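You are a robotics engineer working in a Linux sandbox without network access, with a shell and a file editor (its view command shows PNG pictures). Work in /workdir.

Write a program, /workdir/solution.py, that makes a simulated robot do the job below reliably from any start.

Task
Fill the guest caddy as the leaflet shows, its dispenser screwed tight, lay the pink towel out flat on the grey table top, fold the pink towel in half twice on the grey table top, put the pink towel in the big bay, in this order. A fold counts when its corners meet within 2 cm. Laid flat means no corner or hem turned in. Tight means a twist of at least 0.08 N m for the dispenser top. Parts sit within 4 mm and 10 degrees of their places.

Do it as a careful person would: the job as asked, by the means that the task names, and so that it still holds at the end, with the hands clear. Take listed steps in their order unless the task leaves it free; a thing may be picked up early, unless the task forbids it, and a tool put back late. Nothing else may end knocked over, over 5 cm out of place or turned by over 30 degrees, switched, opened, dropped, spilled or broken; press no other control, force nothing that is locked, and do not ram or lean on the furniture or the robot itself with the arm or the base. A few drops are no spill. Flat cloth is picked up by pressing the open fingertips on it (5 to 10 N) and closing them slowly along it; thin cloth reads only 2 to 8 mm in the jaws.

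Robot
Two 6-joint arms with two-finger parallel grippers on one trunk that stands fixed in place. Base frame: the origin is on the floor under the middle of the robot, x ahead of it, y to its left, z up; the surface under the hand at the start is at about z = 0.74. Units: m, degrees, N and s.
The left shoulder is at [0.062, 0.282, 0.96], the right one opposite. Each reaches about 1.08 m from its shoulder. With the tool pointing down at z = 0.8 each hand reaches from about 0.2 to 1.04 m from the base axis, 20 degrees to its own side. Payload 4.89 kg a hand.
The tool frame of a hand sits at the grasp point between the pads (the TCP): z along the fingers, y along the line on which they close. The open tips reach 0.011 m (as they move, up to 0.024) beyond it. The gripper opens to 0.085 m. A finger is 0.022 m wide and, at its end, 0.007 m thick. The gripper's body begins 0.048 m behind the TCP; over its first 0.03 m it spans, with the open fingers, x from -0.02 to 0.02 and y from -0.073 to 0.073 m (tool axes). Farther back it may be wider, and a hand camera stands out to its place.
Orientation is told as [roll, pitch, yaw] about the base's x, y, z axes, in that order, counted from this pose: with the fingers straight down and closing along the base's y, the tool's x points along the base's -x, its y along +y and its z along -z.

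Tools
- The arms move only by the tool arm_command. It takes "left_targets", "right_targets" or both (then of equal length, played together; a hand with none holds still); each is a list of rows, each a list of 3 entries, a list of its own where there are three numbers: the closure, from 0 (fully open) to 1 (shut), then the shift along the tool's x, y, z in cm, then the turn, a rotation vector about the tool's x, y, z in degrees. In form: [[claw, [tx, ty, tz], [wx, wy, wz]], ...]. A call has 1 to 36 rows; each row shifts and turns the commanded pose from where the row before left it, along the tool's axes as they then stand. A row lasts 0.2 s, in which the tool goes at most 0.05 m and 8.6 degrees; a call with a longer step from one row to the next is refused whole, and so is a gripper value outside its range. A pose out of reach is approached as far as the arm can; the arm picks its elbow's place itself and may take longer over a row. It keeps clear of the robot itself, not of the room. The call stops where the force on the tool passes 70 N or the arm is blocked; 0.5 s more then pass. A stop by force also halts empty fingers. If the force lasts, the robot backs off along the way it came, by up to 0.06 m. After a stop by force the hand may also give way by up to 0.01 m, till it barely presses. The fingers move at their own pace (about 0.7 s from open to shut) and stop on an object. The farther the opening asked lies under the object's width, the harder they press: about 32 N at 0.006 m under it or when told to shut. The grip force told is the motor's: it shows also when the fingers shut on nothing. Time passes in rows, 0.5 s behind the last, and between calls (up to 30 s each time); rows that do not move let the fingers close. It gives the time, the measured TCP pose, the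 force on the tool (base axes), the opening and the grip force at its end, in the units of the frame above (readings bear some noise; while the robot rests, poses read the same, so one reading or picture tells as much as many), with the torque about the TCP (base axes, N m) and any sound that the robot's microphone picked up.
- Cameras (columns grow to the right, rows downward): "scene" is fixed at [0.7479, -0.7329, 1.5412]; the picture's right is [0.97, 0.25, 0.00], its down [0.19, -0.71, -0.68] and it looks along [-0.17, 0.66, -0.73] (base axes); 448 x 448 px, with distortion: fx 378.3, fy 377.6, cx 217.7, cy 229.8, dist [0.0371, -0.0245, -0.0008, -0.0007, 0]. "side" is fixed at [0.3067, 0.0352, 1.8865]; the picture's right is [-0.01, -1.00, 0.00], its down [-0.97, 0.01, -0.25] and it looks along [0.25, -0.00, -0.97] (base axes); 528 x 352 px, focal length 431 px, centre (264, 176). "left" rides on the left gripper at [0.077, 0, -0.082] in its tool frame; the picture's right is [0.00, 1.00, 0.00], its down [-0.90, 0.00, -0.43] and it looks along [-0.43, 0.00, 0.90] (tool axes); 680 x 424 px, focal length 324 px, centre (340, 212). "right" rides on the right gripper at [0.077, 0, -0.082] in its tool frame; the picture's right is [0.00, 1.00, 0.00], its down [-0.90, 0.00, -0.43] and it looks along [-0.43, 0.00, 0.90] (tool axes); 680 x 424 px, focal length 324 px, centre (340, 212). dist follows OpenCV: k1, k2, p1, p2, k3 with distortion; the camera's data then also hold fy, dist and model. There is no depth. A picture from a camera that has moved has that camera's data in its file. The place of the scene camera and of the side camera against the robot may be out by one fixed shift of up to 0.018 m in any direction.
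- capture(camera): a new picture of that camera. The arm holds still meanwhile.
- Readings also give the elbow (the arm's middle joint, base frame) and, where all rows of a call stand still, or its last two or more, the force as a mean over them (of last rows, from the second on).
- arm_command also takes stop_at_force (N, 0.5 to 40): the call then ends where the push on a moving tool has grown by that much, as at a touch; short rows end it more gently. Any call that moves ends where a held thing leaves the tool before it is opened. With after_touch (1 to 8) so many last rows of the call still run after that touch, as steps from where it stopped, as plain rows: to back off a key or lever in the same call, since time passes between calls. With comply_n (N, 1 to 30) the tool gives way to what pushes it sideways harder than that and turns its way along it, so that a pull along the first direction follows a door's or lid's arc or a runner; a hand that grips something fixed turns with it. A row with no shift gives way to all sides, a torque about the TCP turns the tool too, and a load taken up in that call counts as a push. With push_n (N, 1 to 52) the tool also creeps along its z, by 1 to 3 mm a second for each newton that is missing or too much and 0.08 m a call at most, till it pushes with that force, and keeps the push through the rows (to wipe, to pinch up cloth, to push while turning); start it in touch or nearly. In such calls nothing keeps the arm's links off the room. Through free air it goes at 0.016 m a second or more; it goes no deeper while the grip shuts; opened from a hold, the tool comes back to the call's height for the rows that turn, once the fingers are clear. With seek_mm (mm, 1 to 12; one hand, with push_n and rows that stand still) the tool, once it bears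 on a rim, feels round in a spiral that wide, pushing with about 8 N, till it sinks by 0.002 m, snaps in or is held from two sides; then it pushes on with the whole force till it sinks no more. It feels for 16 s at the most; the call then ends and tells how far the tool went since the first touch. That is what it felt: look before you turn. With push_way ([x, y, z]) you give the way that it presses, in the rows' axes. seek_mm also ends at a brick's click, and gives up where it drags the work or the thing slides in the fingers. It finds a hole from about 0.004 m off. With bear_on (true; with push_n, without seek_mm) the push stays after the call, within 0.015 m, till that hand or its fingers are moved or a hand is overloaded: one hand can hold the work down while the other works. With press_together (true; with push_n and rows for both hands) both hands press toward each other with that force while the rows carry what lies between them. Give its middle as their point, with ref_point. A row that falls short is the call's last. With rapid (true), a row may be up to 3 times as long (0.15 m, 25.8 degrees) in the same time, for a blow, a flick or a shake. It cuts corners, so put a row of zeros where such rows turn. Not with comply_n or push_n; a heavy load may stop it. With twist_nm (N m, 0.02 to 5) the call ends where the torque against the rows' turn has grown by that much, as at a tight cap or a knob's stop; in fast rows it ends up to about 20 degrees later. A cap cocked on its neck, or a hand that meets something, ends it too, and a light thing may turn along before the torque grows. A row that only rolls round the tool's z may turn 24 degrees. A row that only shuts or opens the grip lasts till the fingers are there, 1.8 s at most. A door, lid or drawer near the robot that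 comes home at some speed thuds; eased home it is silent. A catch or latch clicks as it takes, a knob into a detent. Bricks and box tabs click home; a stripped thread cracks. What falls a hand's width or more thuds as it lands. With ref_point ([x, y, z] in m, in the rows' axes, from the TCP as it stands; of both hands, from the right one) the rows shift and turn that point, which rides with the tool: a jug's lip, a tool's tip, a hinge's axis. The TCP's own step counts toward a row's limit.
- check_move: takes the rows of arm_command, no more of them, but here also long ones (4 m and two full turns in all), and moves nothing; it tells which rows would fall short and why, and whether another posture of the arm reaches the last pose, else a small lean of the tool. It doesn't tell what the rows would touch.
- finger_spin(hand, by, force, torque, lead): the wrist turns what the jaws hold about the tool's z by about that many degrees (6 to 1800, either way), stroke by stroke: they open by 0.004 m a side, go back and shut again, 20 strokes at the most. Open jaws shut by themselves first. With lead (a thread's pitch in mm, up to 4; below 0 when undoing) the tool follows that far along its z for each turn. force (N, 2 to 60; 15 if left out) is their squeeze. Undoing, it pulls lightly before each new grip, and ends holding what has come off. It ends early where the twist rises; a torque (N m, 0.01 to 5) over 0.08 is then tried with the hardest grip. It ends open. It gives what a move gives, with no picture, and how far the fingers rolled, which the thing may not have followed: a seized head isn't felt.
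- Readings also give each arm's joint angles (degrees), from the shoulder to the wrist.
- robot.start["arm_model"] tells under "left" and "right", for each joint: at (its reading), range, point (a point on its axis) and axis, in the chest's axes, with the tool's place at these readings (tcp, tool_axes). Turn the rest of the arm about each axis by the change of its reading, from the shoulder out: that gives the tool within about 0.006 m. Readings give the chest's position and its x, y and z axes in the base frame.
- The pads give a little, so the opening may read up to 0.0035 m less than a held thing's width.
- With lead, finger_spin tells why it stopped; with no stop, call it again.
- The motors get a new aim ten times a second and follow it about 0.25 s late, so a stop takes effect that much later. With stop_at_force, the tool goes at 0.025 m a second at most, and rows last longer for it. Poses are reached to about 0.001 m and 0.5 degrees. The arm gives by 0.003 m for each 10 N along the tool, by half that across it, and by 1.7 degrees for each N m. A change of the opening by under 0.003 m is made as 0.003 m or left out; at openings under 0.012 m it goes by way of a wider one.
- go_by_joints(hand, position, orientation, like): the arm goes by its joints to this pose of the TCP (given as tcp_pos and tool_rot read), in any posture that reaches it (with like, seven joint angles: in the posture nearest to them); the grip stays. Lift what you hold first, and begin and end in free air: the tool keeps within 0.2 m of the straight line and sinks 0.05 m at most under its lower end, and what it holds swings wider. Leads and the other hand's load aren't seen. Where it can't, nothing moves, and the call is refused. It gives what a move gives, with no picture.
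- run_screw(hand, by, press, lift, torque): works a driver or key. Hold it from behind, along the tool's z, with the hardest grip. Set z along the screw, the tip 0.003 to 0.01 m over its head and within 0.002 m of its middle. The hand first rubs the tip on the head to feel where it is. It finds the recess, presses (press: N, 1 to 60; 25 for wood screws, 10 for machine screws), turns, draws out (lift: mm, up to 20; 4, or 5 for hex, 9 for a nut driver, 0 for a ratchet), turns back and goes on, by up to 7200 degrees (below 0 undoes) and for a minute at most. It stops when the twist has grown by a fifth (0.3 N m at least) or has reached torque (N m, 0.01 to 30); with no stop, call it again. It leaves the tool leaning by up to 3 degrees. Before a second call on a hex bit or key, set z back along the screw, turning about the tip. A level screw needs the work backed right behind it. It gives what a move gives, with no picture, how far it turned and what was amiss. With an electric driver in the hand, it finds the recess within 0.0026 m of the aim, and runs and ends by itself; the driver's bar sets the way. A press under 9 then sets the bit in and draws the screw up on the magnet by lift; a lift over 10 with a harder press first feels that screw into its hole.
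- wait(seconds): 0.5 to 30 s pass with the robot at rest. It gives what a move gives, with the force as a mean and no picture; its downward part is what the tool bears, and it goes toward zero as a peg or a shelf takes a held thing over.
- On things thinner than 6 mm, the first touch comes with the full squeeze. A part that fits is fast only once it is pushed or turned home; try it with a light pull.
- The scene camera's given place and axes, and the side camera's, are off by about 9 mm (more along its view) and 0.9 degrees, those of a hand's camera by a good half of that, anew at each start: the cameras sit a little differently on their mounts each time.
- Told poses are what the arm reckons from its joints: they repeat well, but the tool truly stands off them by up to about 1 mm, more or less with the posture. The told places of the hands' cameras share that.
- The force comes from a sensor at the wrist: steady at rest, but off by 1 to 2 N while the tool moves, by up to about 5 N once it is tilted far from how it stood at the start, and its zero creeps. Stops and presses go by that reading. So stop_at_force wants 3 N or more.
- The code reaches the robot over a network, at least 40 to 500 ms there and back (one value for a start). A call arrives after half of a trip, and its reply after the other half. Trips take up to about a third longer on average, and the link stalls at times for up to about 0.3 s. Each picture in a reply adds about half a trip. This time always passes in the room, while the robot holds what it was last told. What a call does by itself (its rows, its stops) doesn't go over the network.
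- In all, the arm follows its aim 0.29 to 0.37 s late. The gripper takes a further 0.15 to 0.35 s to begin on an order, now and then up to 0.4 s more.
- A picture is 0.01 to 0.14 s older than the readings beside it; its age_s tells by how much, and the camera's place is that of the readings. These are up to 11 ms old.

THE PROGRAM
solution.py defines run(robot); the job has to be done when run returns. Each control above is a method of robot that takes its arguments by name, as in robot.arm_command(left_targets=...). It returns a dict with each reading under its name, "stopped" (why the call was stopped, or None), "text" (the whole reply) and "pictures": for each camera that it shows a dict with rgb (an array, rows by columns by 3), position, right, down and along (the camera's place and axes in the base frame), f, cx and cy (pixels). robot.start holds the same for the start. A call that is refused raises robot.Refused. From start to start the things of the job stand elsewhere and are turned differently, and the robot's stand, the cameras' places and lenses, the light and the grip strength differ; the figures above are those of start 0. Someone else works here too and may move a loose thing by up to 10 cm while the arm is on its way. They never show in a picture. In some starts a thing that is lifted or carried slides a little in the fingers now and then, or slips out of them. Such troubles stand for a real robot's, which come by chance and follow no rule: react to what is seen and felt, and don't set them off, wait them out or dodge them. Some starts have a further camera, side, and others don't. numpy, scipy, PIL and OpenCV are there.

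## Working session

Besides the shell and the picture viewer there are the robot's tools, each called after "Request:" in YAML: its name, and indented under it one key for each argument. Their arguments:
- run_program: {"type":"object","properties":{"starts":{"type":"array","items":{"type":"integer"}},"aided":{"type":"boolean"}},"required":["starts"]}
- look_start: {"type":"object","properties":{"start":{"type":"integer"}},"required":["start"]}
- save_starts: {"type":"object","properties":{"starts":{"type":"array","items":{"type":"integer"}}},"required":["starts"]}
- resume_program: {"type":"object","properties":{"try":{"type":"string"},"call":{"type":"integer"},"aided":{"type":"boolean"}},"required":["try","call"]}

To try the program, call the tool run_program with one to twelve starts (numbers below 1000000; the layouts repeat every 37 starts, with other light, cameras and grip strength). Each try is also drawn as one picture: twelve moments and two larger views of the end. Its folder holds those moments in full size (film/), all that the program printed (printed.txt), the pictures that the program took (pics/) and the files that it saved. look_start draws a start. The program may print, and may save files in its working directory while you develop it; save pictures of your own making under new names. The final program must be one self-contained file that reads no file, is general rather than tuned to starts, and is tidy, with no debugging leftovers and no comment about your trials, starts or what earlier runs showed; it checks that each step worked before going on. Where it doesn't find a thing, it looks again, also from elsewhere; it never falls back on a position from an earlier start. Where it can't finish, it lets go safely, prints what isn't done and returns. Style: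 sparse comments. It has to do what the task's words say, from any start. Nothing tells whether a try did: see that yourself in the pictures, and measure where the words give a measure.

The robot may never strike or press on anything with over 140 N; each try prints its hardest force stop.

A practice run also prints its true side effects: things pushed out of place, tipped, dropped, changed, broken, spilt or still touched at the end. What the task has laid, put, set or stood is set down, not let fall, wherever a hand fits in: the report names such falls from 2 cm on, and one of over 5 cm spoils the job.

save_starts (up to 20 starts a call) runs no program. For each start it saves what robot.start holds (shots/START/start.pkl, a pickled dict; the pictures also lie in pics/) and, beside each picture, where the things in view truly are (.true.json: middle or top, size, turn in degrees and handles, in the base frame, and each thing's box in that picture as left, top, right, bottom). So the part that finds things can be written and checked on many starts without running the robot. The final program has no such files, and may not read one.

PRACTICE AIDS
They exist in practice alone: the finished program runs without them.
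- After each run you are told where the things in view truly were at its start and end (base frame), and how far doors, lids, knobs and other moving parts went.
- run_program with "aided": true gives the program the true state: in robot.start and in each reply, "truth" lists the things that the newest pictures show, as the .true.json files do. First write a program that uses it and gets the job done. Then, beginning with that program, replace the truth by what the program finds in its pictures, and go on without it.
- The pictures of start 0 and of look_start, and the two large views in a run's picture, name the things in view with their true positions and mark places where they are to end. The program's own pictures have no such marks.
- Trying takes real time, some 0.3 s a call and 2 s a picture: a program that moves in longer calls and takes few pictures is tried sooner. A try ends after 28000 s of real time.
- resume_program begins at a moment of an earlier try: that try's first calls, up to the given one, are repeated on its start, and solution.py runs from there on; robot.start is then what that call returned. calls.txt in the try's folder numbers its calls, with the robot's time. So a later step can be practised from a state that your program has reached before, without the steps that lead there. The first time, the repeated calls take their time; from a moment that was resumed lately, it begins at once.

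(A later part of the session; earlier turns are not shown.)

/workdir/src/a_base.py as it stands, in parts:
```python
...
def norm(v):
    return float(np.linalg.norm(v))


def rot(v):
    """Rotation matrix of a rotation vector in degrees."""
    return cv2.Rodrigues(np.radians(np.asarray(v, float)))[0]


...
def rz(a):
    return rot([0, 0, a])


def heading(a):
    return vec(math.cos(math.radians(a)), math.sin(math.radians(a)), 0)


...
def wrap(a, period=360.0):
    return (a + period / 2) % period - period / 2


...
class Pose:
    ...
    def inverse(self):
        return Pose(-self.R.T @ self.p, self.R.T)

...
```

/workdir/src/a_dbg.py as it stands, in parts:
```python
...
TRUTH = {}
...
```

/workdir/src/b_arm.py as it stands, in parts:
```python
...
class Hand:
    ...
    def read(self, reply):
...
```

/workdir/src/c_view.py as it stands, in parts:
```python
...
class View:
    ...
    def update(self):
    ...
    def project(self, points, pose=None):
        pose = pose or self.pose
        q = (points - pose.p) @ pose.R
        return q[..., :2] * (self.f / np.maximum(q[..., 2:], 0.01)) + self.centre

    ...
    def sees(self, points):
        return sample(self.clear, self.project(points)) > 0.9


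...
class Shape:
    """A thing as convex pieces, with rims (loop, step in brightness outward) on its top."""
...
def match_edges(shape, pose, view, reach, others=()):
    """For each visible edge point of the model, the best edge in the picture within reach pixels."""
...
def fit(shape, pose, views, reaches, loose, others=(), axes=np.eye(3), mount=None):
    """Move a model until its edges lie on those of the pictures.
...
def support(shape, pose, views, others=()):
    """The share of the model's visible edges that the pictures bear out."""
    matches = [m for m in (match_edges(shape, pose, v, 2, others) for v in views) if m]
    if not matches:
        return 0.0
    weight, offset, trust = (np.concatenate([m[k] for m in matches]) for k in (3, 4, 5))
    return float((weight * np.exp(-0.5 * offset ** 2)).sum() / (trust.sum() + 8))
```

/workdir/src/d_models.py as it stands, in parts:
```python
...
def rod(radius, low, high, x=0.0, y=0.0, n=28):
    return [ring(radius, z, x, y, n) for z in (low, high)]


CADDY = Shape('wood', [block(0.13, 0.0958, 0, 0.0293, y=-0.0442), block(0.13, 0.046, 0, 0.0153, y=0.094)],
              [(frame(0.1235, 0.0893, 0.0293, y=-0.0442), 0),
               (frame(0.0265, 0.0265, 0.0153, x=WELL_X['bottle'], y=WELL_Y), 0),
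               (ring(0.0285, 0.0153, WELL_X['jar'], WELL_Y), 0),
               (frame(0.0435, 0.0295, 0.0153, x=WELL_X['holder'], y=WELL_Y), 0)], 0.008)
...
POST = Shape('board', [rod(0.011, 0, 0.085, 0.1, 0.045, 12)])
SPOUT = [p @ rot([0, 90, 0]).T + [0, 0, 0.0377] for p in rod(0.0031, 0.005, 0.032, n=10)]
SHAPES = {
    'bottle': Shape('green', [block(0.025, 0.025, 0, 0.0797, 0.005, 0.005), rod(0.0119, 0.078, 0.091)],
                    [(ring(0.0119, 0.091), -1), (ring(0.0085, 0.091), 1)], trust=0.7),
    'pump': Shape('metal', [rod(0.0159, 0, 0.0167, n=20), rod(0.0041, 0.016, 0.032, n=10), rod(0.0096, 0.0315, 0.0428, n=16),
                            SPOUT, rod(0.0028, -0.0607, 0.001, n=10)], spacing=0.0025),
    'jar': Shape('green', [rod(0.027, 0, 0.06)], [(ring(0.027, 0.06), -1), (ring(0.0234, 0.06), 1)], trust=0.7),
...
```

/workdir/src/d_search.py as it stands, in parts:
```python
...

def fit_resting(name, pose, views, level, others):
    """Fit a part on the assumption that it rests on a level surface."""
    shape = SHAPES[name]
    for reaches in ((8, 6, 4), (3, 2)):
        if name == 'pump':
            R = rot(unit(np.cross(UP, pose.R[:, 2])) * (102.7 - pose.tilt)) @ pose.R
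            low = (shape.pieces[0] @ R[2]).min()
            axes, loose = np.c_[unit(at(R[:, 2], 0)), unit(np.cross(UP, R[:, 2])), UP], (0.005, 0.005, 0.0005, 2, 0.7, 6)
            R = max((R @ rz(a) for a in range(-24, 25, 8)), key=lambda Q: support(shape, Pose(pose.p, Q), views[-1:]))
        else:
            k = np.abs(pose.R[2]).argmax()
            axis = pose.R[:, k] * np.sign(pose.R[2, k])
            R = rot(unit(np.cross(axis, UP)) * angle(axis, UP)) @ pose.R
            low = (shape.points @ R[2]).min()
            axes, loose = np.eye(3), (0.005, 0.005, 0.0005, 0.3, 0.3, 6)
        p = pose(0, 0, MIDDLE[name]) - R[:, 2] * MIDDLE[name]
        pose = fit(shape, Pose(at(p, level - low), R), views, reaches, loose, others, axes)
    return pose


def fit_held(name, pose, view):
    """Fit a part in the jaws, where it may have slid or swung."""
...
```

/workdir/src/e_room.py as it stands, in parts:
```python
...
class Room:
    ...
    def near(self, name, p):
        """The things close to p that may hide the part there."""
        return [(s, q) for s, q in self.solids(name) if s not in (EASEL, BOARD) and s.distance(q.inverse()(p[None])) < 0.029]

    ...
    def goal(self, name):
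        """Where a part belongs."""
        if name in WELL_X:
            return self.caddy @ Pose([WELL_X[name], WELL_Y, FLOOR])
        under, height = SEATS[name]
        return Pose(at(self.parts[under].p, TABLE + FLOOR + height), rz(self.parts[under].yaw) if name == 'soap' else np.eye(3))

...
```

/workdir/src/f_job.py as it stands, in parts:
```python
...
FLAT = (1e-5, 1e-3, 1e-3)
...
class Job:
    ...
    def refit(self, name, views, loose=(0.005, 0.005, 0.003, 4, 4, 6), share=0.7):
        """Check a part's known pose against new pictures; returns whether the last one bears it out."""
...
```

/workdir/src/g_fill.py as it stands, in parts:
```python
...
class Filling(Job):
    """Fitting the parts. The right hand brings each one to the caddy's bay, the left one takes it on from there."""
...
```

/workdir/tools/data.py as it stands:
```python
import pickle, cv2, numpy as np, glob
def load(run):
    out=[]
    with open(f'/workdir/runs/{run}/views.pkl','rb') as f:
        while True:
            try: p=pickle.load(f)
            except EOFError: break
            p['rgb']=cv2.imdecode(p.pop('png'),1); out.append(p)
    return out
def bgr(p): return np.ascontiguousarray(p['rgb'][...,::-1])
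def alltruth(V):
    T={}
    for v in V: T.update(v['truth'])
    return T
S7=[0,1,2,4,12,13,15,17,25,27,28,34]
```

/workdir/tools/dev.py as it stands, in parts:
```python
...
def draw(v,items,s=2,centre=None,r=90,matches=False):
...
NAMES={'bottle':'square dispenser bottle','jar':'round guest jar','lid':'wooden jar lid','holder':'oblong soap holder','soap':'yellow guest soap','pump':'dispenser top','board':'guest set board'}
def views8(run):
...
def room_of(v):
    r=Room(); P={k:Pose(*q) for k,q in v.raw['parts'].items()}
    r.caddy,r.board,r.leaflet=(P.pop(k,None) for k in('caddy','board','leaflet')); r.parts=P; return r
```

```bash
cd /workdir && cat > tools/t_chk.py <<'E'
exec(open('/workdir/tools/dev.py').read())
import re
np.set_printoptions(suppress=True,precision=1,linewidth=170)
log=lambda *a: None
class Rob: pass
for s in map(int,sys.argv[1:]):
    VV=views8(f'008_start{s}'); L=open(f'runs/008_start{s}/log.txt').read().split('\n')
    r=Rob(); r.start=pickle.load(open(f'shots/{s}/start.pkl','rb')); J=Filling(r)
    pic=None; held=[]; cad=[]; ref=[]
    for line in L:
        w=line.split()
        if len(w)<2: continue
        if w[1]=='pic': pic=int(w[2]); v=VV[pic]; J.room=room=room_of(v); TRUTH.clear(); TRUTH.update(v.raw['truth']); continue
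        def e(n,q):
            t=TRUTH.get(NAMES[n]); sh=SHAPES[n]
            return norm(q((sh.low+sh.high)/2)-t['centre'])*1000 if t else -1
        if w[1]=='lifted': lifted=w
        if w[1]=='shut': shut=pic
        if w[1:3]==['in','hand']:
            n=w[3]
            # pose as gripped: part pose at the last pre-grasp picture, relative to the shut hand
            prev=room.parts[n]; 
            p=np.array(eval(lifted[3]))-(0,0,0.025); hs=Pose(p,VV[shut].hand.R)
            q0=v.hand@hs.inverse()@prev
            t0=time.time(); q=fit_held(n,q0,v); dt=time.time()-t0
            held.append('%s%s %.1f>%.1f s%.2f'%(n[0],v.cam[0].upper(),e(n,q0),e(n,q),support(SHAPES[n],q,[v])))
            room.parts[n]=q
            others=[(SHAPES[k],p) for k,p in room.parts.items() if norm(p.p-room.caddy.p)<0.25]
            pose=fit(CADDY,room.caddy,[v],(6,4,2),(0.003,0.003)+FLAT+(1,),others)
            ed=match_edges(CADDY,pose,v,2,others)
            cad.append('%s%s %.2f/%d'%(n[0],v.cam[0].upper(),support(CADDY,pose,[v],others),len(ed[0]) if ed else 0))
        if w[1]=='refit':
            n=w[2]; k=int(w[3]); old=e(n,room.parts[n])
            views=[x for x in VV[:pic+1] if x.cam==v.cam][-k:]
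            ok=J.refit(n,views)
            ref.append('%s%s%s %.1f>%.1f'%(n[0],v.cam[0].upper(),'' if ok else '!',old,e(n,room.parts[n])))
    print(s,'held',' | '.join(held)); print('  caddy',' | '.join(cad)); print('  refit',' | '.join(ref))
E
(python tools/t_chk.py 0 1 12 > /tmp/a.txt 2>&1 &  python tools/t_chk.py 15 28 34 > /tmp/b.txt 2>&1; wait); cat /tmp/a.txt /tmp/b.txt
```

```text
0 held bR 1.7>1.6 s0.56 | bL 0.5>0.9 s0.62 | pR 2.8>3.8 s0.75 | pL 1.3>1.2 s0.65 | jR 1.5>1.5 s0.65 | jL 2.3>1.8 s0.73 | lR 1.4>1.6 s0.36 | lL 0.3>0.5 s0.73 | hR 1.1>0.7 s0.68 | hL 2.0>0.9 s0.65 | sR 3.5>2.4 s0.72 | sL 1.1>1.6 s0.75
  caddy bR 0.56/129 | bL 0.81/93 | pR 0.76/56 | pL 0.00/0 | jR 0.66/113 | jL 0.70/64 | lR 0.57/90 | lL 0.78/109 | hR 0.65/84 | hL 0.55/66 | sR 0.45/82 | sL 0.61/85
  refit bR 3.3>2.1 | bR 2.2>1.4 | bL 1.0>0.6 | bL 0.8>0.5 | bL 0.5>0.9 | pR 4.8>6.7 | pR 3.9>3.9 | pR 3.9>6.5 | pR 3.7>3.0 | pR 3.7>3.8 | pR 4.1>3.5 | pL 2.3>1.9 | pL 1.6>0.8 | bL 0.8>1.1 | pL 2.2>1.6 | pL 2.8>2.4 | pL 3.1>3.3 | pL 5.3>4.8 | jR 1.7>1.0 | jR 1.1>0.7 | jL 1.9>2.1 | jL 2.1>0.5 | jL 1.3>2.5 | lR 1.4>1.1 | lR 1.1>0.8 | lL 0.7>0.9 | lL 0.9>1.0 | jL 2.2>2.3 | lL 0.5>0.9 | hR 3.9>2.1 | hR 2.1>0.7 | hL 1.0>0.5 | hL 1.0>0.5 | hL 1.0>1.2 | sR 3.4>2.8 | sR 2.8>2.4 | sL 3.2>0.9 | sL 2.6>0.7 | hL! 1.1>1.1 | sL 2.1>3.0
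1 held bR 5.2>4.5 s0.32 | bL 0.8>1.0 s0.60 | pR 4.1>4.2 s0.36 | pL 0.7>1.1 s0.66 | jR 1.9>2.4 s0.53 | jL 0.9>0.7 s0.67 | lR 2.0>1.3 s0.49 | lL 0.9>1.1 s0.64 | hR 3.4>2.8 s0.64 | hL 1.0>0.5 s0.72 | sR 2.1>1.3 s0.66 | sL 0.9>1.0 s0.83
  caddy bR 0.34/64 | bL 0.79/81 | pR 0.41/59 | pL 0.00/0 | jR 0.38/104 | jL 0.72/55 | lR 0.37/91 | lL 0.75/95 | hR 0.33/69 | hL 0.72/64 | sR 0.35/74 | sL 0.69/68
  refit bR 3.2>2.6 | bR 2.7>1.4 | bL 4.6>0.5 | bL 2.7>0.5 | bL 1.9>1.4 | pR 2.9>2.7 | pR 2.8>2.2 | pL 3.5>7.7 | pL 3.0>2.7 | bL 1.6>1.5 | pL! 18.1>18.1 | pL! 22.3>22.3 | pL! 21.5>21.5 | pL! 23.0>23.0 | jR 3.3>1.6 | jR 1.6>1.6 | jL 2.0>0.6 | jL 1.3>0.4 | jL 0.7>1.3 | lR 0.6>1.3 | lR 1.3>1.5 | lL 2.3>0.9 | lL 1.0>0.9 | jL 1.2>1.2 | lL 0.7>0.9 | hR 2.3>1.6 | hR 1.6>2.8 | hL 4.9>1.2 | hL 2.3>1.2 | hL 1.6>1.1 | sR 3.3>0.8 | sR 0.8>1.6 | sL 1.1>0.4 | sL 0.7>0.4 | hL! 1.1>1.1 | sL 1.2>1.5
12 held bR 2.0>3.6 s0.39 | bL 2.5>2.6 s0.46 | pR 5.4>5.5 s0.39 | pL 13.9>13.4 s0.27 | jR 3.0>3.8 s0.71 | jL 3.0>3.2 s0.43 | lR 2.5>3.9 s0.44 | lL 1.4>1.6 s0.45 | hR 3.1>4.0 s0.62 | hL 1.9>2.7 s0.57 | sR 1.2>2.7 s0.49 | sL 2.2>2.1 s0.57
  caddy bR 0.43/129 | bL 0.73/84 | pR 0.49/91 | pL 0.00/0 | jR 0.36/112 | jL 0.52/62 | lR 0.43/89 | lL 0.65/92 | hR 0.34/83 | hL 0.61/60 | sR 0.44/79 | sL 0.62/74
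  refit bR 2.3>2.5 | bR 2.6>2.2 | bL 3.4>1.9 | bL 1.7>2.0 | bL 2.3>2.7 | pR 9.1>5.2 | pR 9.4>4.9 | pR 8.9>4.8 | pR 7.8>4.4 | pR 7.4>5.0 | pL 8.3>8.3 | pL 6.9>3.6 | bL 2.7>2.1 | pL! 107.8>107.8 | pL! 106.4>106.4 | pL! 106.6>106.6 | pL! 106.4>106.4 | jR 2.3>1.0 | jR 1.0>2.4 | jL 4.1>2.2 | jL 3.1>2.6 | jL 1.8>2.7 | lR 1.2>2.1 | lR 2.1>2.0 | lL 4.2>2.2 | lL 2.4>2.3 | jL 2.6>2.2 | lL 2.0>2.2 | hR 0.6>2.2 | hR 2.2>2.6 | hL 3.4>1.8 | hL 2.0>2.0 | hL 3.5>2.6 | sR 0.7>1.9 | sR 1.9>2.2 | sL 4.1>2.5 | sL 2.8>2.6 | hL 2.5>3.3 | sL 2.2>3.9
15 held bR 1.8>1.5 s0.50 | bL 1.1>1.0 s0.61 | bL 1.2>1.2 s0.48 | pR 1.9>2.0 s0.79 | pL 2.9>3.1 s0.32 | jR 0.8>0.7 s0.67 | jL 1.0>0.6 s0.55 | lR 1.3>1.0 s0.44 | lL 1.0>2.9 s0.53 | hR 1.0>0.8 s0.72 | hL 0.7>1.1 s0.71 | sR 1.4>1.3 s0.57 | sL 1.8>2.5 s0.64
  caddy bR 0.77/41 | bL 0.84/168 | bL 0.79/81 | pR 0.70/41 | pL 0.00/0 | jR 0.64/107 | jL 0.77/52 | lR 0.67/89 | lL 0.69/93 | hR 0.63/67 | hL 0.69/62 | sR 0.55/75 | sL 0.59/70
  refit bR 3.0>2.1 | bR 2.1>2.0 | bL 1.6>0.9 | bL 0.9>0.5 | bL 1.1>1.1 | bL 1.9>0.8 | bL 1.0>2.4 | bL 2.4>0.2 | bL 1.3>0.7 | bL 0.8>0.6 | bL 1.0>0.8 | pR 1.9>1.3 | pR 1.4>0.9 | pL 1.9>2.1 | pL 1.5>5.5 | bL 0.7>1.5 | pL! 14.6>14.6 | pL! 16.4>16.4 | pL! 15.6>15.6 | pL! 17.7>17.7 | jR 2.1>1.4 | jR 1.4>1.3 | jL 1.5>0.4 | jL 1.7>0.9 | jL 0.8>2.1 | lR 1.4>1.8 | lR 1.8>1.2 | lL 1.1>1.0 | lL 1.3>1.0 | jL 1.8>1.9 | lL 2.6>3.3 | hR 1.9>1.5 | hR! 73.1>73.1 | hR! 73.1>73.1 | hR 2.7>2.1 | hL 3.2>0.9 | hL 1.5>1.0 | hL 1.0>1.7 | sR 2.2>1.4 | sR 1.4>1.4 | sL 2.0>0.9 | sL 1.4>1.1 | hL! 1.7>1.7 | sL 1.5>2.7
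28 held bR 1.9>2.0 s0.35 | bL 2.7>2.6 s0.46 | pR 1.5>2.2 s0.46 | pL 3.3>2.2 s0.65 | jR 3.0>2.7 s0.47 | jL 3.5>2.7 s0.50 | lR 1.1>3.8 s0.38 | lL 1.8>1.5 s0.64 | hR 2.3>5.9 s0.54 | hL 1.6>1.0 s0.72 | sR 1.4>1.7 s0.36 | sL 3.7>3.4 s0.79
  caddy bR 0.43/128 | bL 0.77/81 | pR 0.57/93 | pL 0.00/0 | jR 0.48/109 | jL 0.54/52 | lR 0.32/95 | lL 0.71/88 | hR 0.37/85 | hL 0.70/59 | sR 0.36/75 | sL 0.63/69
  refit bR 0.7>1.3 | bR 1.3>1.2 | bL 2.0>1.1 | bL 2.4>1.1 | bL 1.4>2.0 | pR 1.2>2.3 | pR 3.0>4.5 | pL 2.8>0.3 | pL 1.9>4.2 | bL 1.9>1.2 | pL! 74.8>74.8 | pL! 80.4>80.4 | pL! 71.5>71.5 | pL! 80.4>80.4 | jR 2.7>0.9 | jR 0.9>1.9 | jL 1.7>2.3 | jL 2.3>0.9 | jL 1.7>2.7 | lR 1.7>2.2 | lR 2.2>1.8 | lL 2.0>0.7 | lL 1.0>0.7 | jL 2.3>2.7 | lL 1.6>1.7 | hR 1.0>1.9 | hR 1.9>1.5 | hL 2.2>0.7 | hL 1.1>0.9 | hL 1.3>1.4 | sR 3.0>2.9 | sR 3.0>3.1 | sL 2.5>1.9 | sL 2.1>1.8 | hL! 1.3>1.3 | sL 2.5>3.6
34 held bR 1.7>2.3 s0.45 | bL 0.9>1.4 s0.63 | pR 3.1>2.7 s0.25 | pL 3.5>3.0 s0.46 | jR 2.3>2.1 s0.41 | jL 2.8>2.5 s0.68 | lR 2.2>2.6 s0.33 | lL 2.6>2.3 s0.58 | hR 1.6>2.3 s0.61 | hL 1.9>1.0 s0.58 | sR 5.3>5.8 s0.46 | sL 3.1>3.8 s0.70
  caddy bR 0.41/118 | bL 0.77/89 | pR 0.37/57 | pL 0.00/0 | jR 0.25/109 | jL 0.52/63 | lR 0.37/79 | lL 0.78/107 | hR 0.21/67 | hL 0.71/63 | sR 0.36/64 | sL 0.63/76
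  refit bR 1.5>2.7 | bR 2.7>2.5 | bL 2.4>0.9 | bL 2.1>0.6 | bL 2.1>1.9 | pR 3.7>3.5 | pR 4.0>2.6 | pL 3.7>0.5 | pL 2.3>3.8 | bL 1.8>2.2 | pL! 9.2>9.2 | pL 11.3>10.2 | pL! 14.2>14.2 | pL! 13.5>13.5 | jR 2.4>2.4 | jR 2.4>3.3 | jL 1.9>2.3 | jL 2.3>0.3 | jL 2.0>3.7 | lR 2.0>3.3 | lR 3.3>3.4 | lL 1.3>0.8 | lL 1.2>0.8 | jL 2.9>3.4 | lL 3.5>4.0 | hR 1.9>3.0 | hR 3.0>3.1 | hL 1.9>0.8 | hL 1.1>0.5 | hL 1.0>1.8 | sR 2.1>4.4 | sR 4.4>4.4 | sL 3.9>0.5 | sL 2.5>0.3 | hL! 1.7>1.7 | sL 3.0>3.5
```

```bash
cd /workdir && cat > tools/t_chk2.py <<'E'
exec(open('/workdir/tools/dev.py').read())
np.set_printoptions(suppress=True,precision=1,linewidth=170)
log=lambda *a: None
rng=np.random.default_rng(0)
for s in map(int,sys.argv[1:]):
    VV=views8(f'008_start{s}'); L=open(f'runs/008_start{s}/log.txt').read().split('\n'); out=[]; ups=[]
    for line in L:
        w=line.split()
        if len(w)<2: continue
        if w[1]=='pic': pic=int(w[2]); v=VV[pic]; room=room_of(v); continue
        if w[1:3]==['in','hand'] and v.cam=='right':
            others=[(SHAPES[k],p) for k,p in room.parts.items() if norm(p.p-room.caddy.p)<0.25]
            def sc(c):
                pose=fit(CADDY,c,[v],(8,6,4,2),(0.004,0.004,0.003,0.7,0.7,1),others); return support(CADDY,pose,[v],others)
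            out.append('%s %.2f/%s'%(w[3][0],sc(room.caddy),','.join('%.2f'%sc(room.caddy+d*heading(rng.uniform(0,360))) for d in (0.02,0.04,0.08))))
        if w[1:3]==['refit','pump'] and room.parts['pump'].tilt<30 and norm(room.parts['pump'].p-room.goal('pump').p)<0.02 and 'dispenser top' in v.raw['truth']:
            old=room.parts['pump']; others=room.near('pump',old(0,0,0.012)); sh=SHAPES['pump']; t=v.raw['truth']['dispenser top']
            t0=time.time()
            fits=[fit(sh,Pose(old.p,old.R@rz(a)),[v],(7,5,4,3,2),(0.003,0.003,0.002,3,3,10),others) for a in range(0,360,45)]
            ss=[support(sh,q,[v],others) for q in fits]; q=fits[int(np.argmax(ss))]
            ups.append('%d: %.2f/%.2f e%.1f z%.1f'%(pic,max(ss),sorted(ss)[3],norm(q((sh.low+sh.high)/2)-t['centre'])*1000,(q.p-room.goal('pump').p)[2]*1000))
    print(s,' | '.join(out)); print('   ',' | '.join(ups))
E
(python tools/t_chk2.py 0 1 12 > /tmp/a.txt 2>&1 &  python tools/t_chk2.py 15 28 34 > /tmp/b.txt 2>&1; wait); cat /tmp/a.txt /tmp/b.txt
```

```text
0 b 0.68/0.25,0.10,0.10 | p 0.78/0.48,0.27,0.18 | j 0.75/0.25,0.10,0.17 | l 0.69/0.38,0.06,0.31 | h 0.70/0.30,0.22,0.23 | s 0.69/0.33,0.18,0.18
    25: 0.59/0.53 e1.3 z0.5 | 26: 0.62/0.48 e2.5 z0.4 | 27: 0.53/0.50 e17.1 z0.7 | 28: 0.60/0.46 e5.0 z0.5
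1 b 0.60/0.23,0.39,0.24 | p 0.76/0.29,0.26,0.15 | j 0.73/0.30,0.16,0.29 | l 0.71/0.45,0.09,0.20 | h 0.66/0.21,0.26,0.13 | s 0.72/0.20,0.39,0.10
    
12 b 0.67/0.52,0.18,0.10 | p 0.65/0.29,0.21,0.17 | j 0.71/0.26,0.15,0.18 | l 0.65/0.30,0.08,0.06 | h 0.69/0.29,0.06,0.19 | s 0.68/0.25,0.19,0.11
    
15 b 0.60/0.11,0.27,0.12 | p 0.73/0.46,0.38,0.23 | j 0.75/0.31,0.12,0.20 | l 0.71/0.36,0.07,0.35 | h 0.69/0.27,0.26,0.24 | s 0.74/0.31,0.20,0.10
    28: 0.24/0.21 e9.6 z5.2 | 29: 0.24/0.15 e22.1 z5.3 | 30: 0.26/0.21 e15.4 z5.4 | 31: 0.21/0.13 e22.9 z5.2
28 b 0.65/0.21,0.20,0.15 | p 0.68/0.28,0.15,0.11 | j 0.72/0.22,0.14,0.33 | l 0.67/0.40,0.06,0.14 | h 0.68/0.18,0.13,0.09 | s 0.69/0.17,0.27,0.06
    
34 b 0.67/0.51,0.22,0.19 | p 0.76/0.28,0.20,0.13 | j 0.49/0.25,0.22,0.22 | l 0.65/0.31,0.13,0.12 | h 0.43/0.35,0.10,0.20 | s 0.40/0.30,0.08,0.13
    21: 0.26/0.18 e5.1 z3.5 | 22: 0.29/0.17 e10.4 z3.6 | 23: 0.23/0.20 e14.4 z3.6 | 24: 0.24/0.14 e12.3 z3.4
```

```bash
cd /workdir && grep -n -A26 "in hand pump" runs/008_start34/log.txt | tail -30 | cut -c1-230; cat > /tmp/v.py <<'E'
exec(open('/workdir/tools/dev.py').read())
ims=[]
for s,k in ((0,25),(0,27),(15,28),(34,21),(1,21),(1,22)):
    v=views8(f'008_start{s}')[k]; room=room_of(v)
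    ims.append(draw(v,[],3,room.goal('pump')(0,0,0.015),60)); print(s,k,v.raw['truth'].get('dispenser top'),v.raw['truth'].get('square dispenser bottle'))
cv2.imwrite('/workdir/v/pump_up.png',np.vstack([np.hstack(ims[:3]),np.hstack(ims[3:])]))
E
python /tmp/v.py | cut -c1-420
```

```text
60- 102 shut l [0.362,0.156,0.775] yaw 89 F [-0.6,-0.3,-1.1] gap 31.9 
61- 103 lifted l [0.362,0.156,0.8] yaw 89 F [-0.6,-0.4,-2.0] gap 31.9 
62- 108 pic 20 l
63: 108 in hand pump 0.515 [0.477,-0.529,-0.219] [0.4,-2.1,-0.5] err [-1.9 -1.  -0.2] tilt 2/1
64- 108 caddy [0.0,0.0] 0.157 0.000 err [-0.7 -0.9 -0.3] tilt 0/0
65- 108 refit bottle 1 0.450 err [-2.3 -1.5  1.6] tilt 0/0
66- 113 put pump l off [ 0.  -0.8  6.8] yaw 44 F [0.7,-0.3,-0.7] gap 31.9 stopped in row 19 (left hand): the force on the tool changed by as much as was asked; the commanded pose now lies on the row's line, as far along as the too
67- 123 seek l off [10.   8.9  3.6] yaw 45 F [-1.8,-2.3,5.4] gap 31.9 stopped in row 1 (left hand): it sank and bears again, or is held from two sides; the commanded pose is now the measured one
68- 123 time_s: 122.7
69-left_tcp_pos: [0.4875, 0.2736, 0.8547]
70-left_tool_rot: [2.1, -52.6, 43.9]
71-left_ft_force: [0.0, -0.2, -0.8]
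72-left_mean force: [-1.82, -2.34, 5.44]
73-left_torque: [0.12, 0.02, 0.13]
74-left_finger_gap: 0.0319
75-left_finger_force: 35.8
76-left_joint angles: [25.1, 26.4, 0.0, 137.7, 186.6, 138.9, 59.7
77- 129 pic 21 l
78- 129 refit pump 1 0.197 err [6.8 4.9 2.7] tilt 0/0
79- 139 regrip l off [ 0.9  0.2 -0. ] yaw 136 F [0.5,-0.1,0.3] gap 31.9 
80- 141 twist l [0.488,0.274,0.859] yaw 76 F [-0.6,0.1,2.1] gap 31.9 
81- 141     [0.0,0.26,0.0] [1.5,7.9,127.5,134.9,89.9,77.1] time_s: 141.0
82-left_tcp_pos: [0.488, 0.2745, 0.859]
83-left_tool_rot: [0.4, 0.2, 75.6]
84-left_ft_force: [-0.6, 0.1, 2.1]
85-left_torque: [0.0, 0.26, 0.0]
86-left_finger_gap: 0.0319
87-left_finger_force: 35.4
88-left_jo
89- 143 twist l [0.488,0.275,0.859] yaw 16 F [-2.9,3.2,3.8] gap 31.9 
0 25 {'name': 'dispenser top', 'centre': [0.587, 0.284, 0.823], 'size': [0.032, 0.048, 0.105], 'yaw': -171.0, 'tilt': 0, 'foot_top_z': [0.771, 0.876]} {'name': 'square dispenser bottle', 'centre': [0.588, 0.276, 0.791], 'size': [0.05, 0.05, 0.091], 'yaw': 0.0, 'tilt': 0, 'foot_top_z': [0.746, 0.837]}
0 27 {'name': 'dispenser top', 'centre': [0.596, 0.282, 0.82], 'size': [0.032, 0.048, 0.105], 'yaw': 129.0, 'tilt': 0, 'foot_top_z': [0.767, 0.872]} {'name': 'square dispenser bottle', 'centre': [0.589, 0.277, 0.791], 'size': [0.05, 0.05, 0.091], 'yaw': -3.0, 'tilt': 0, 'foot_top_z': [0.746, 0.837]}
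15 28 {'name': 'dispenser top', 'centre': [0.69, 0.336, 0.823], 'size': [0.032, 0.048, 0.105], 'yaw': 176.0, 'tilt': 0, 'foot_top_z': [0.771, 0.876]} {'name': 'square dispenser bottle', 'centre': [0.69, 0.328, 0.791], 'size': [0.05, 0.05, 0.091], 'yaw': 90.0, 'tilt': 0, 'foot_top_z': [0.746, 0.837]}
34 21 {'name': 'dispenser top', 'centre': [0.485, 0.284, 0.823], 'size': [0.032, 0.048, 0.105], 'yaw': -146.0, 'tilt': 0, 'foot_top_z': [0.771, 0.876]} {'name': 'square dispenser bottle', 'centre': [0.489, 0.278, 0.791], 'size': [0.05, 0.05, 0.091], 'yaw': 0.0, 'tilt': 0, 'foot_top_z': [0.746, 0.837]}
1 21 {'name': 'dispenser top', 'centre': [0.592, 0.286, 0.823], 'size': [0.032, 0.048, 0.105], 'yaw': 166.0, 'tilt': 0, 'foot_top_z': [0.771, 0.876]} {'name': 'square dispenser bottle', 'centre': [0.59, 0.278, 0.791], 'size': [0.05, 0.05, 0.091], 'yaw': 90.0, 'tilt': 0, 'foot_top_z': [0.746, 0.837]}
1 22 {'name': 'dispenser top', 'centre': [0.581, 0.275, 0.821], 'size': [0.032, 0.048, 0.105], 'yaw': -74.0, 'tilt': 0, 'foot_top_z': [0.769, 0.874]} {'name': 'square dispenser bottle', 'centre': [0.588, 0.277, 0.791], 'size': [0.05, 0.05, 0.091], 'yaw': 88.0, 'tilt': 0, 'foot_top_z': [0.746, 0.837]}
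```

View /workdir/v/pump_up.png

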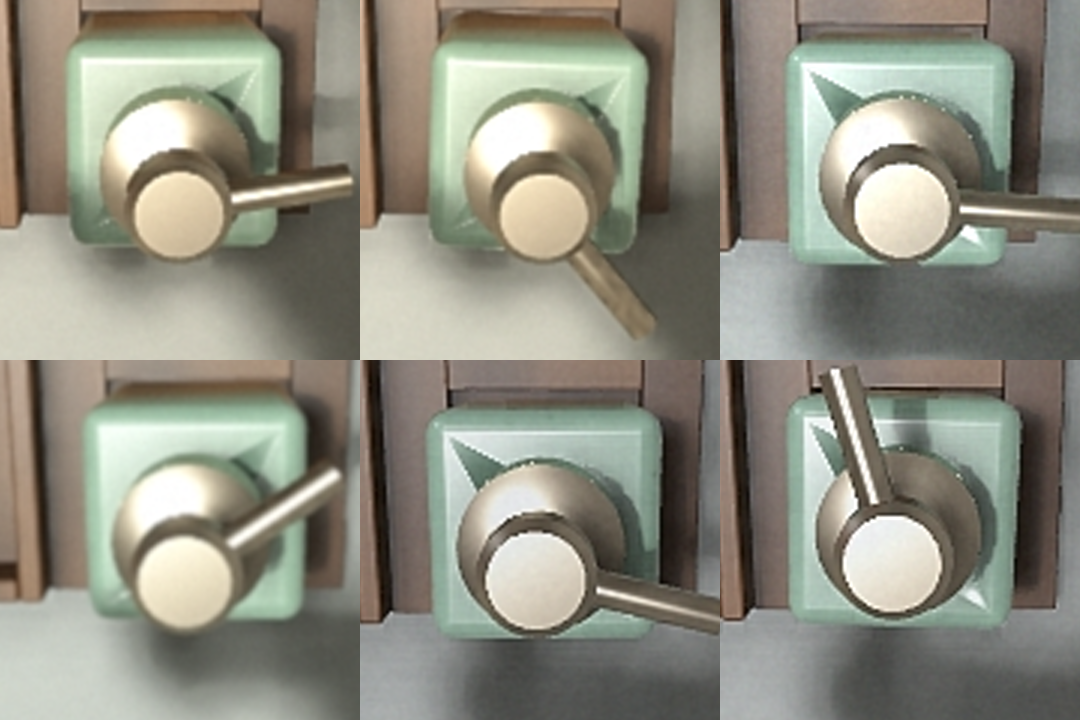

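```bash
cd /workdir && python - <<'E'
p='src/d_search.py'; s=open(p).read()
s=s.replace('''def fit_resting(name''','''def fit_standing(pose, views, others):
    """Fit the upright pump, whichever way its spout points."""
    shape, loose = SHAPES['pump'], (0.003, 0.003, 0.002, 3, 3, 8)
    pose = fit(shape, pose, views, (8, 5, 3), loose, others)
    turned = [Pose(pose.p, pose.R @ rz(a)) for a in range(0, 360, 4)]
    pose = max(turned, key=lambda q: support(SPOUT, q, views) + 0.08 * (q is turned[0]))
    return fit(shape, pose, views, (4, 3, 2), loose, others)


def fit_resting(name''')
open(p,'w').write(s)
p='src/d_models.py'; s=open(p).read()
s=s.replace('''SPOUT = [p @ rot([0, 90, 0]).T + [0, 0, 0.0377] for p in rod(0.0031, 0.005, 0.032, n=10)]''','''SPOUT = Shape('metal', [[p @ rot([0, 90, 0]).T + [0, 0, 0.0377] for p in rod(0.0031, 0.009, 0.032, n=10)]], spacing=0.0015)''')
s=s.replace("                            SPOUT, rod(","                            SPOUT.pieces, rod(")
open(p,'w').write(s)
E
cat > /tmp/t.py <<'E'
exec(open('/workdir/tools/dev.py').read())
rng=np.random.default_rng(0)
for s in (0,1,12,15,28,34):
    VV=views8(f'008_start{s}'); ups=[]
    for k,v in enumerate(VV):
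        t=v.raw['truth'].get('dispenser top'); room=room_of(v)
        if not t or v.cam!='left' or t['tilt']>10 or abs(t['centre'][2]-0.821)>0.004 or 'bottle' not in room.parts or norm(room.parts['bottle'].p-room.goal('bottle').p)>0.01: continue
        g=room.goal('pump'); u=v.project(g.p)
        if not v.sees(g(0,0,0.03)[None])[0]: continue
        others=room.near('pump',g(0,0,0.012)); sh=SHAPES['pump']; t0=time.time()
        q=fit_standing(Pose(g.p,rz(rng.uniform(0,360))),[v],others)
        ups.append('%d: d%.2f %.2f e%.1f z%.1f y%.0f t%.0f'%(k,norm(v.eye-g.p),support(sh,q,[v],others),norm(q((sh.low+sh.high)/2)-t['centre'])*1000,(q.p[2]-t['foot_top_z'][0]-0.0607)*1000,wrap(q.yaw-t['yaw']+90),q.tilt))
        if len(ups)>5: break
    print(s,' | '.join(ups),'%.2f'%(time.time()-t0))
E
python /tmp/t.py
```

```text
0 25: d0.22 0.60 e1.6 z-0.7 y-0 t1 | 26: d0.22 0.61 e2.5 z0.9 y-10 t1 | 27: d0.22 0.65 e2.3 z2.8 y0 t1 | 28: d0.24 0.62 e3.7 z3.6 y-1 t1 | 35: d0.22 0.58 e4.1 z3.3 y-1 t1 | 42: d0.24 0.62 e3.5 z2.8 y1 t0 0.08
1 21: d0.20 0.70 e1.4 z-0.7 y-1 t1 | 22: d0.20 0.67 e1.4 z0.4 y1 t0 | 23: d0.20 0.64 e1.3 z2.1 y-1 t1 | 24: d0.22 0.66 e2.9 z3.1 y0 t1 | 31: d0.20 0.62 e3.8 z2.2 y-0 t1 | 38: d0.23 0.61 e3.4 z2.6 y1 t0 0.05
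12  1.30
15 28: d0.21 0.69 e1.9 z-1.4 y-1 t1 | 29: d0.21 0.67 e1.1 z0.0 y1 t0 | 30: d0.21 0.62 e1.7 z2.0 y-0 t1 | 31: d0.23 0.62 e2.9 z3.1 y0 t1 | 38: d0.21 0.64 e4.2 z2.6 y-0 t1 | 45: d0.23 0.64 e3.2 z2.1 y1 t1 0.06
28  1.60
34 21: d0.21 0.51 e3.8 z-1.1 y-14 t2 | 22: d0.21 0.59 e1.4 z2.0 y0 t0 | 23: d0.21 0.60 e2.6 z2.7 y0 t1 | 24: d0.23 0.53 e3.4 z4.8 y0 t2 | 31: d0.21 0.59 e4.4 z3.7 y-1 t1 | 38: d0.24 0.57 e3.7 z3.6 y-1 t1 0.08
```

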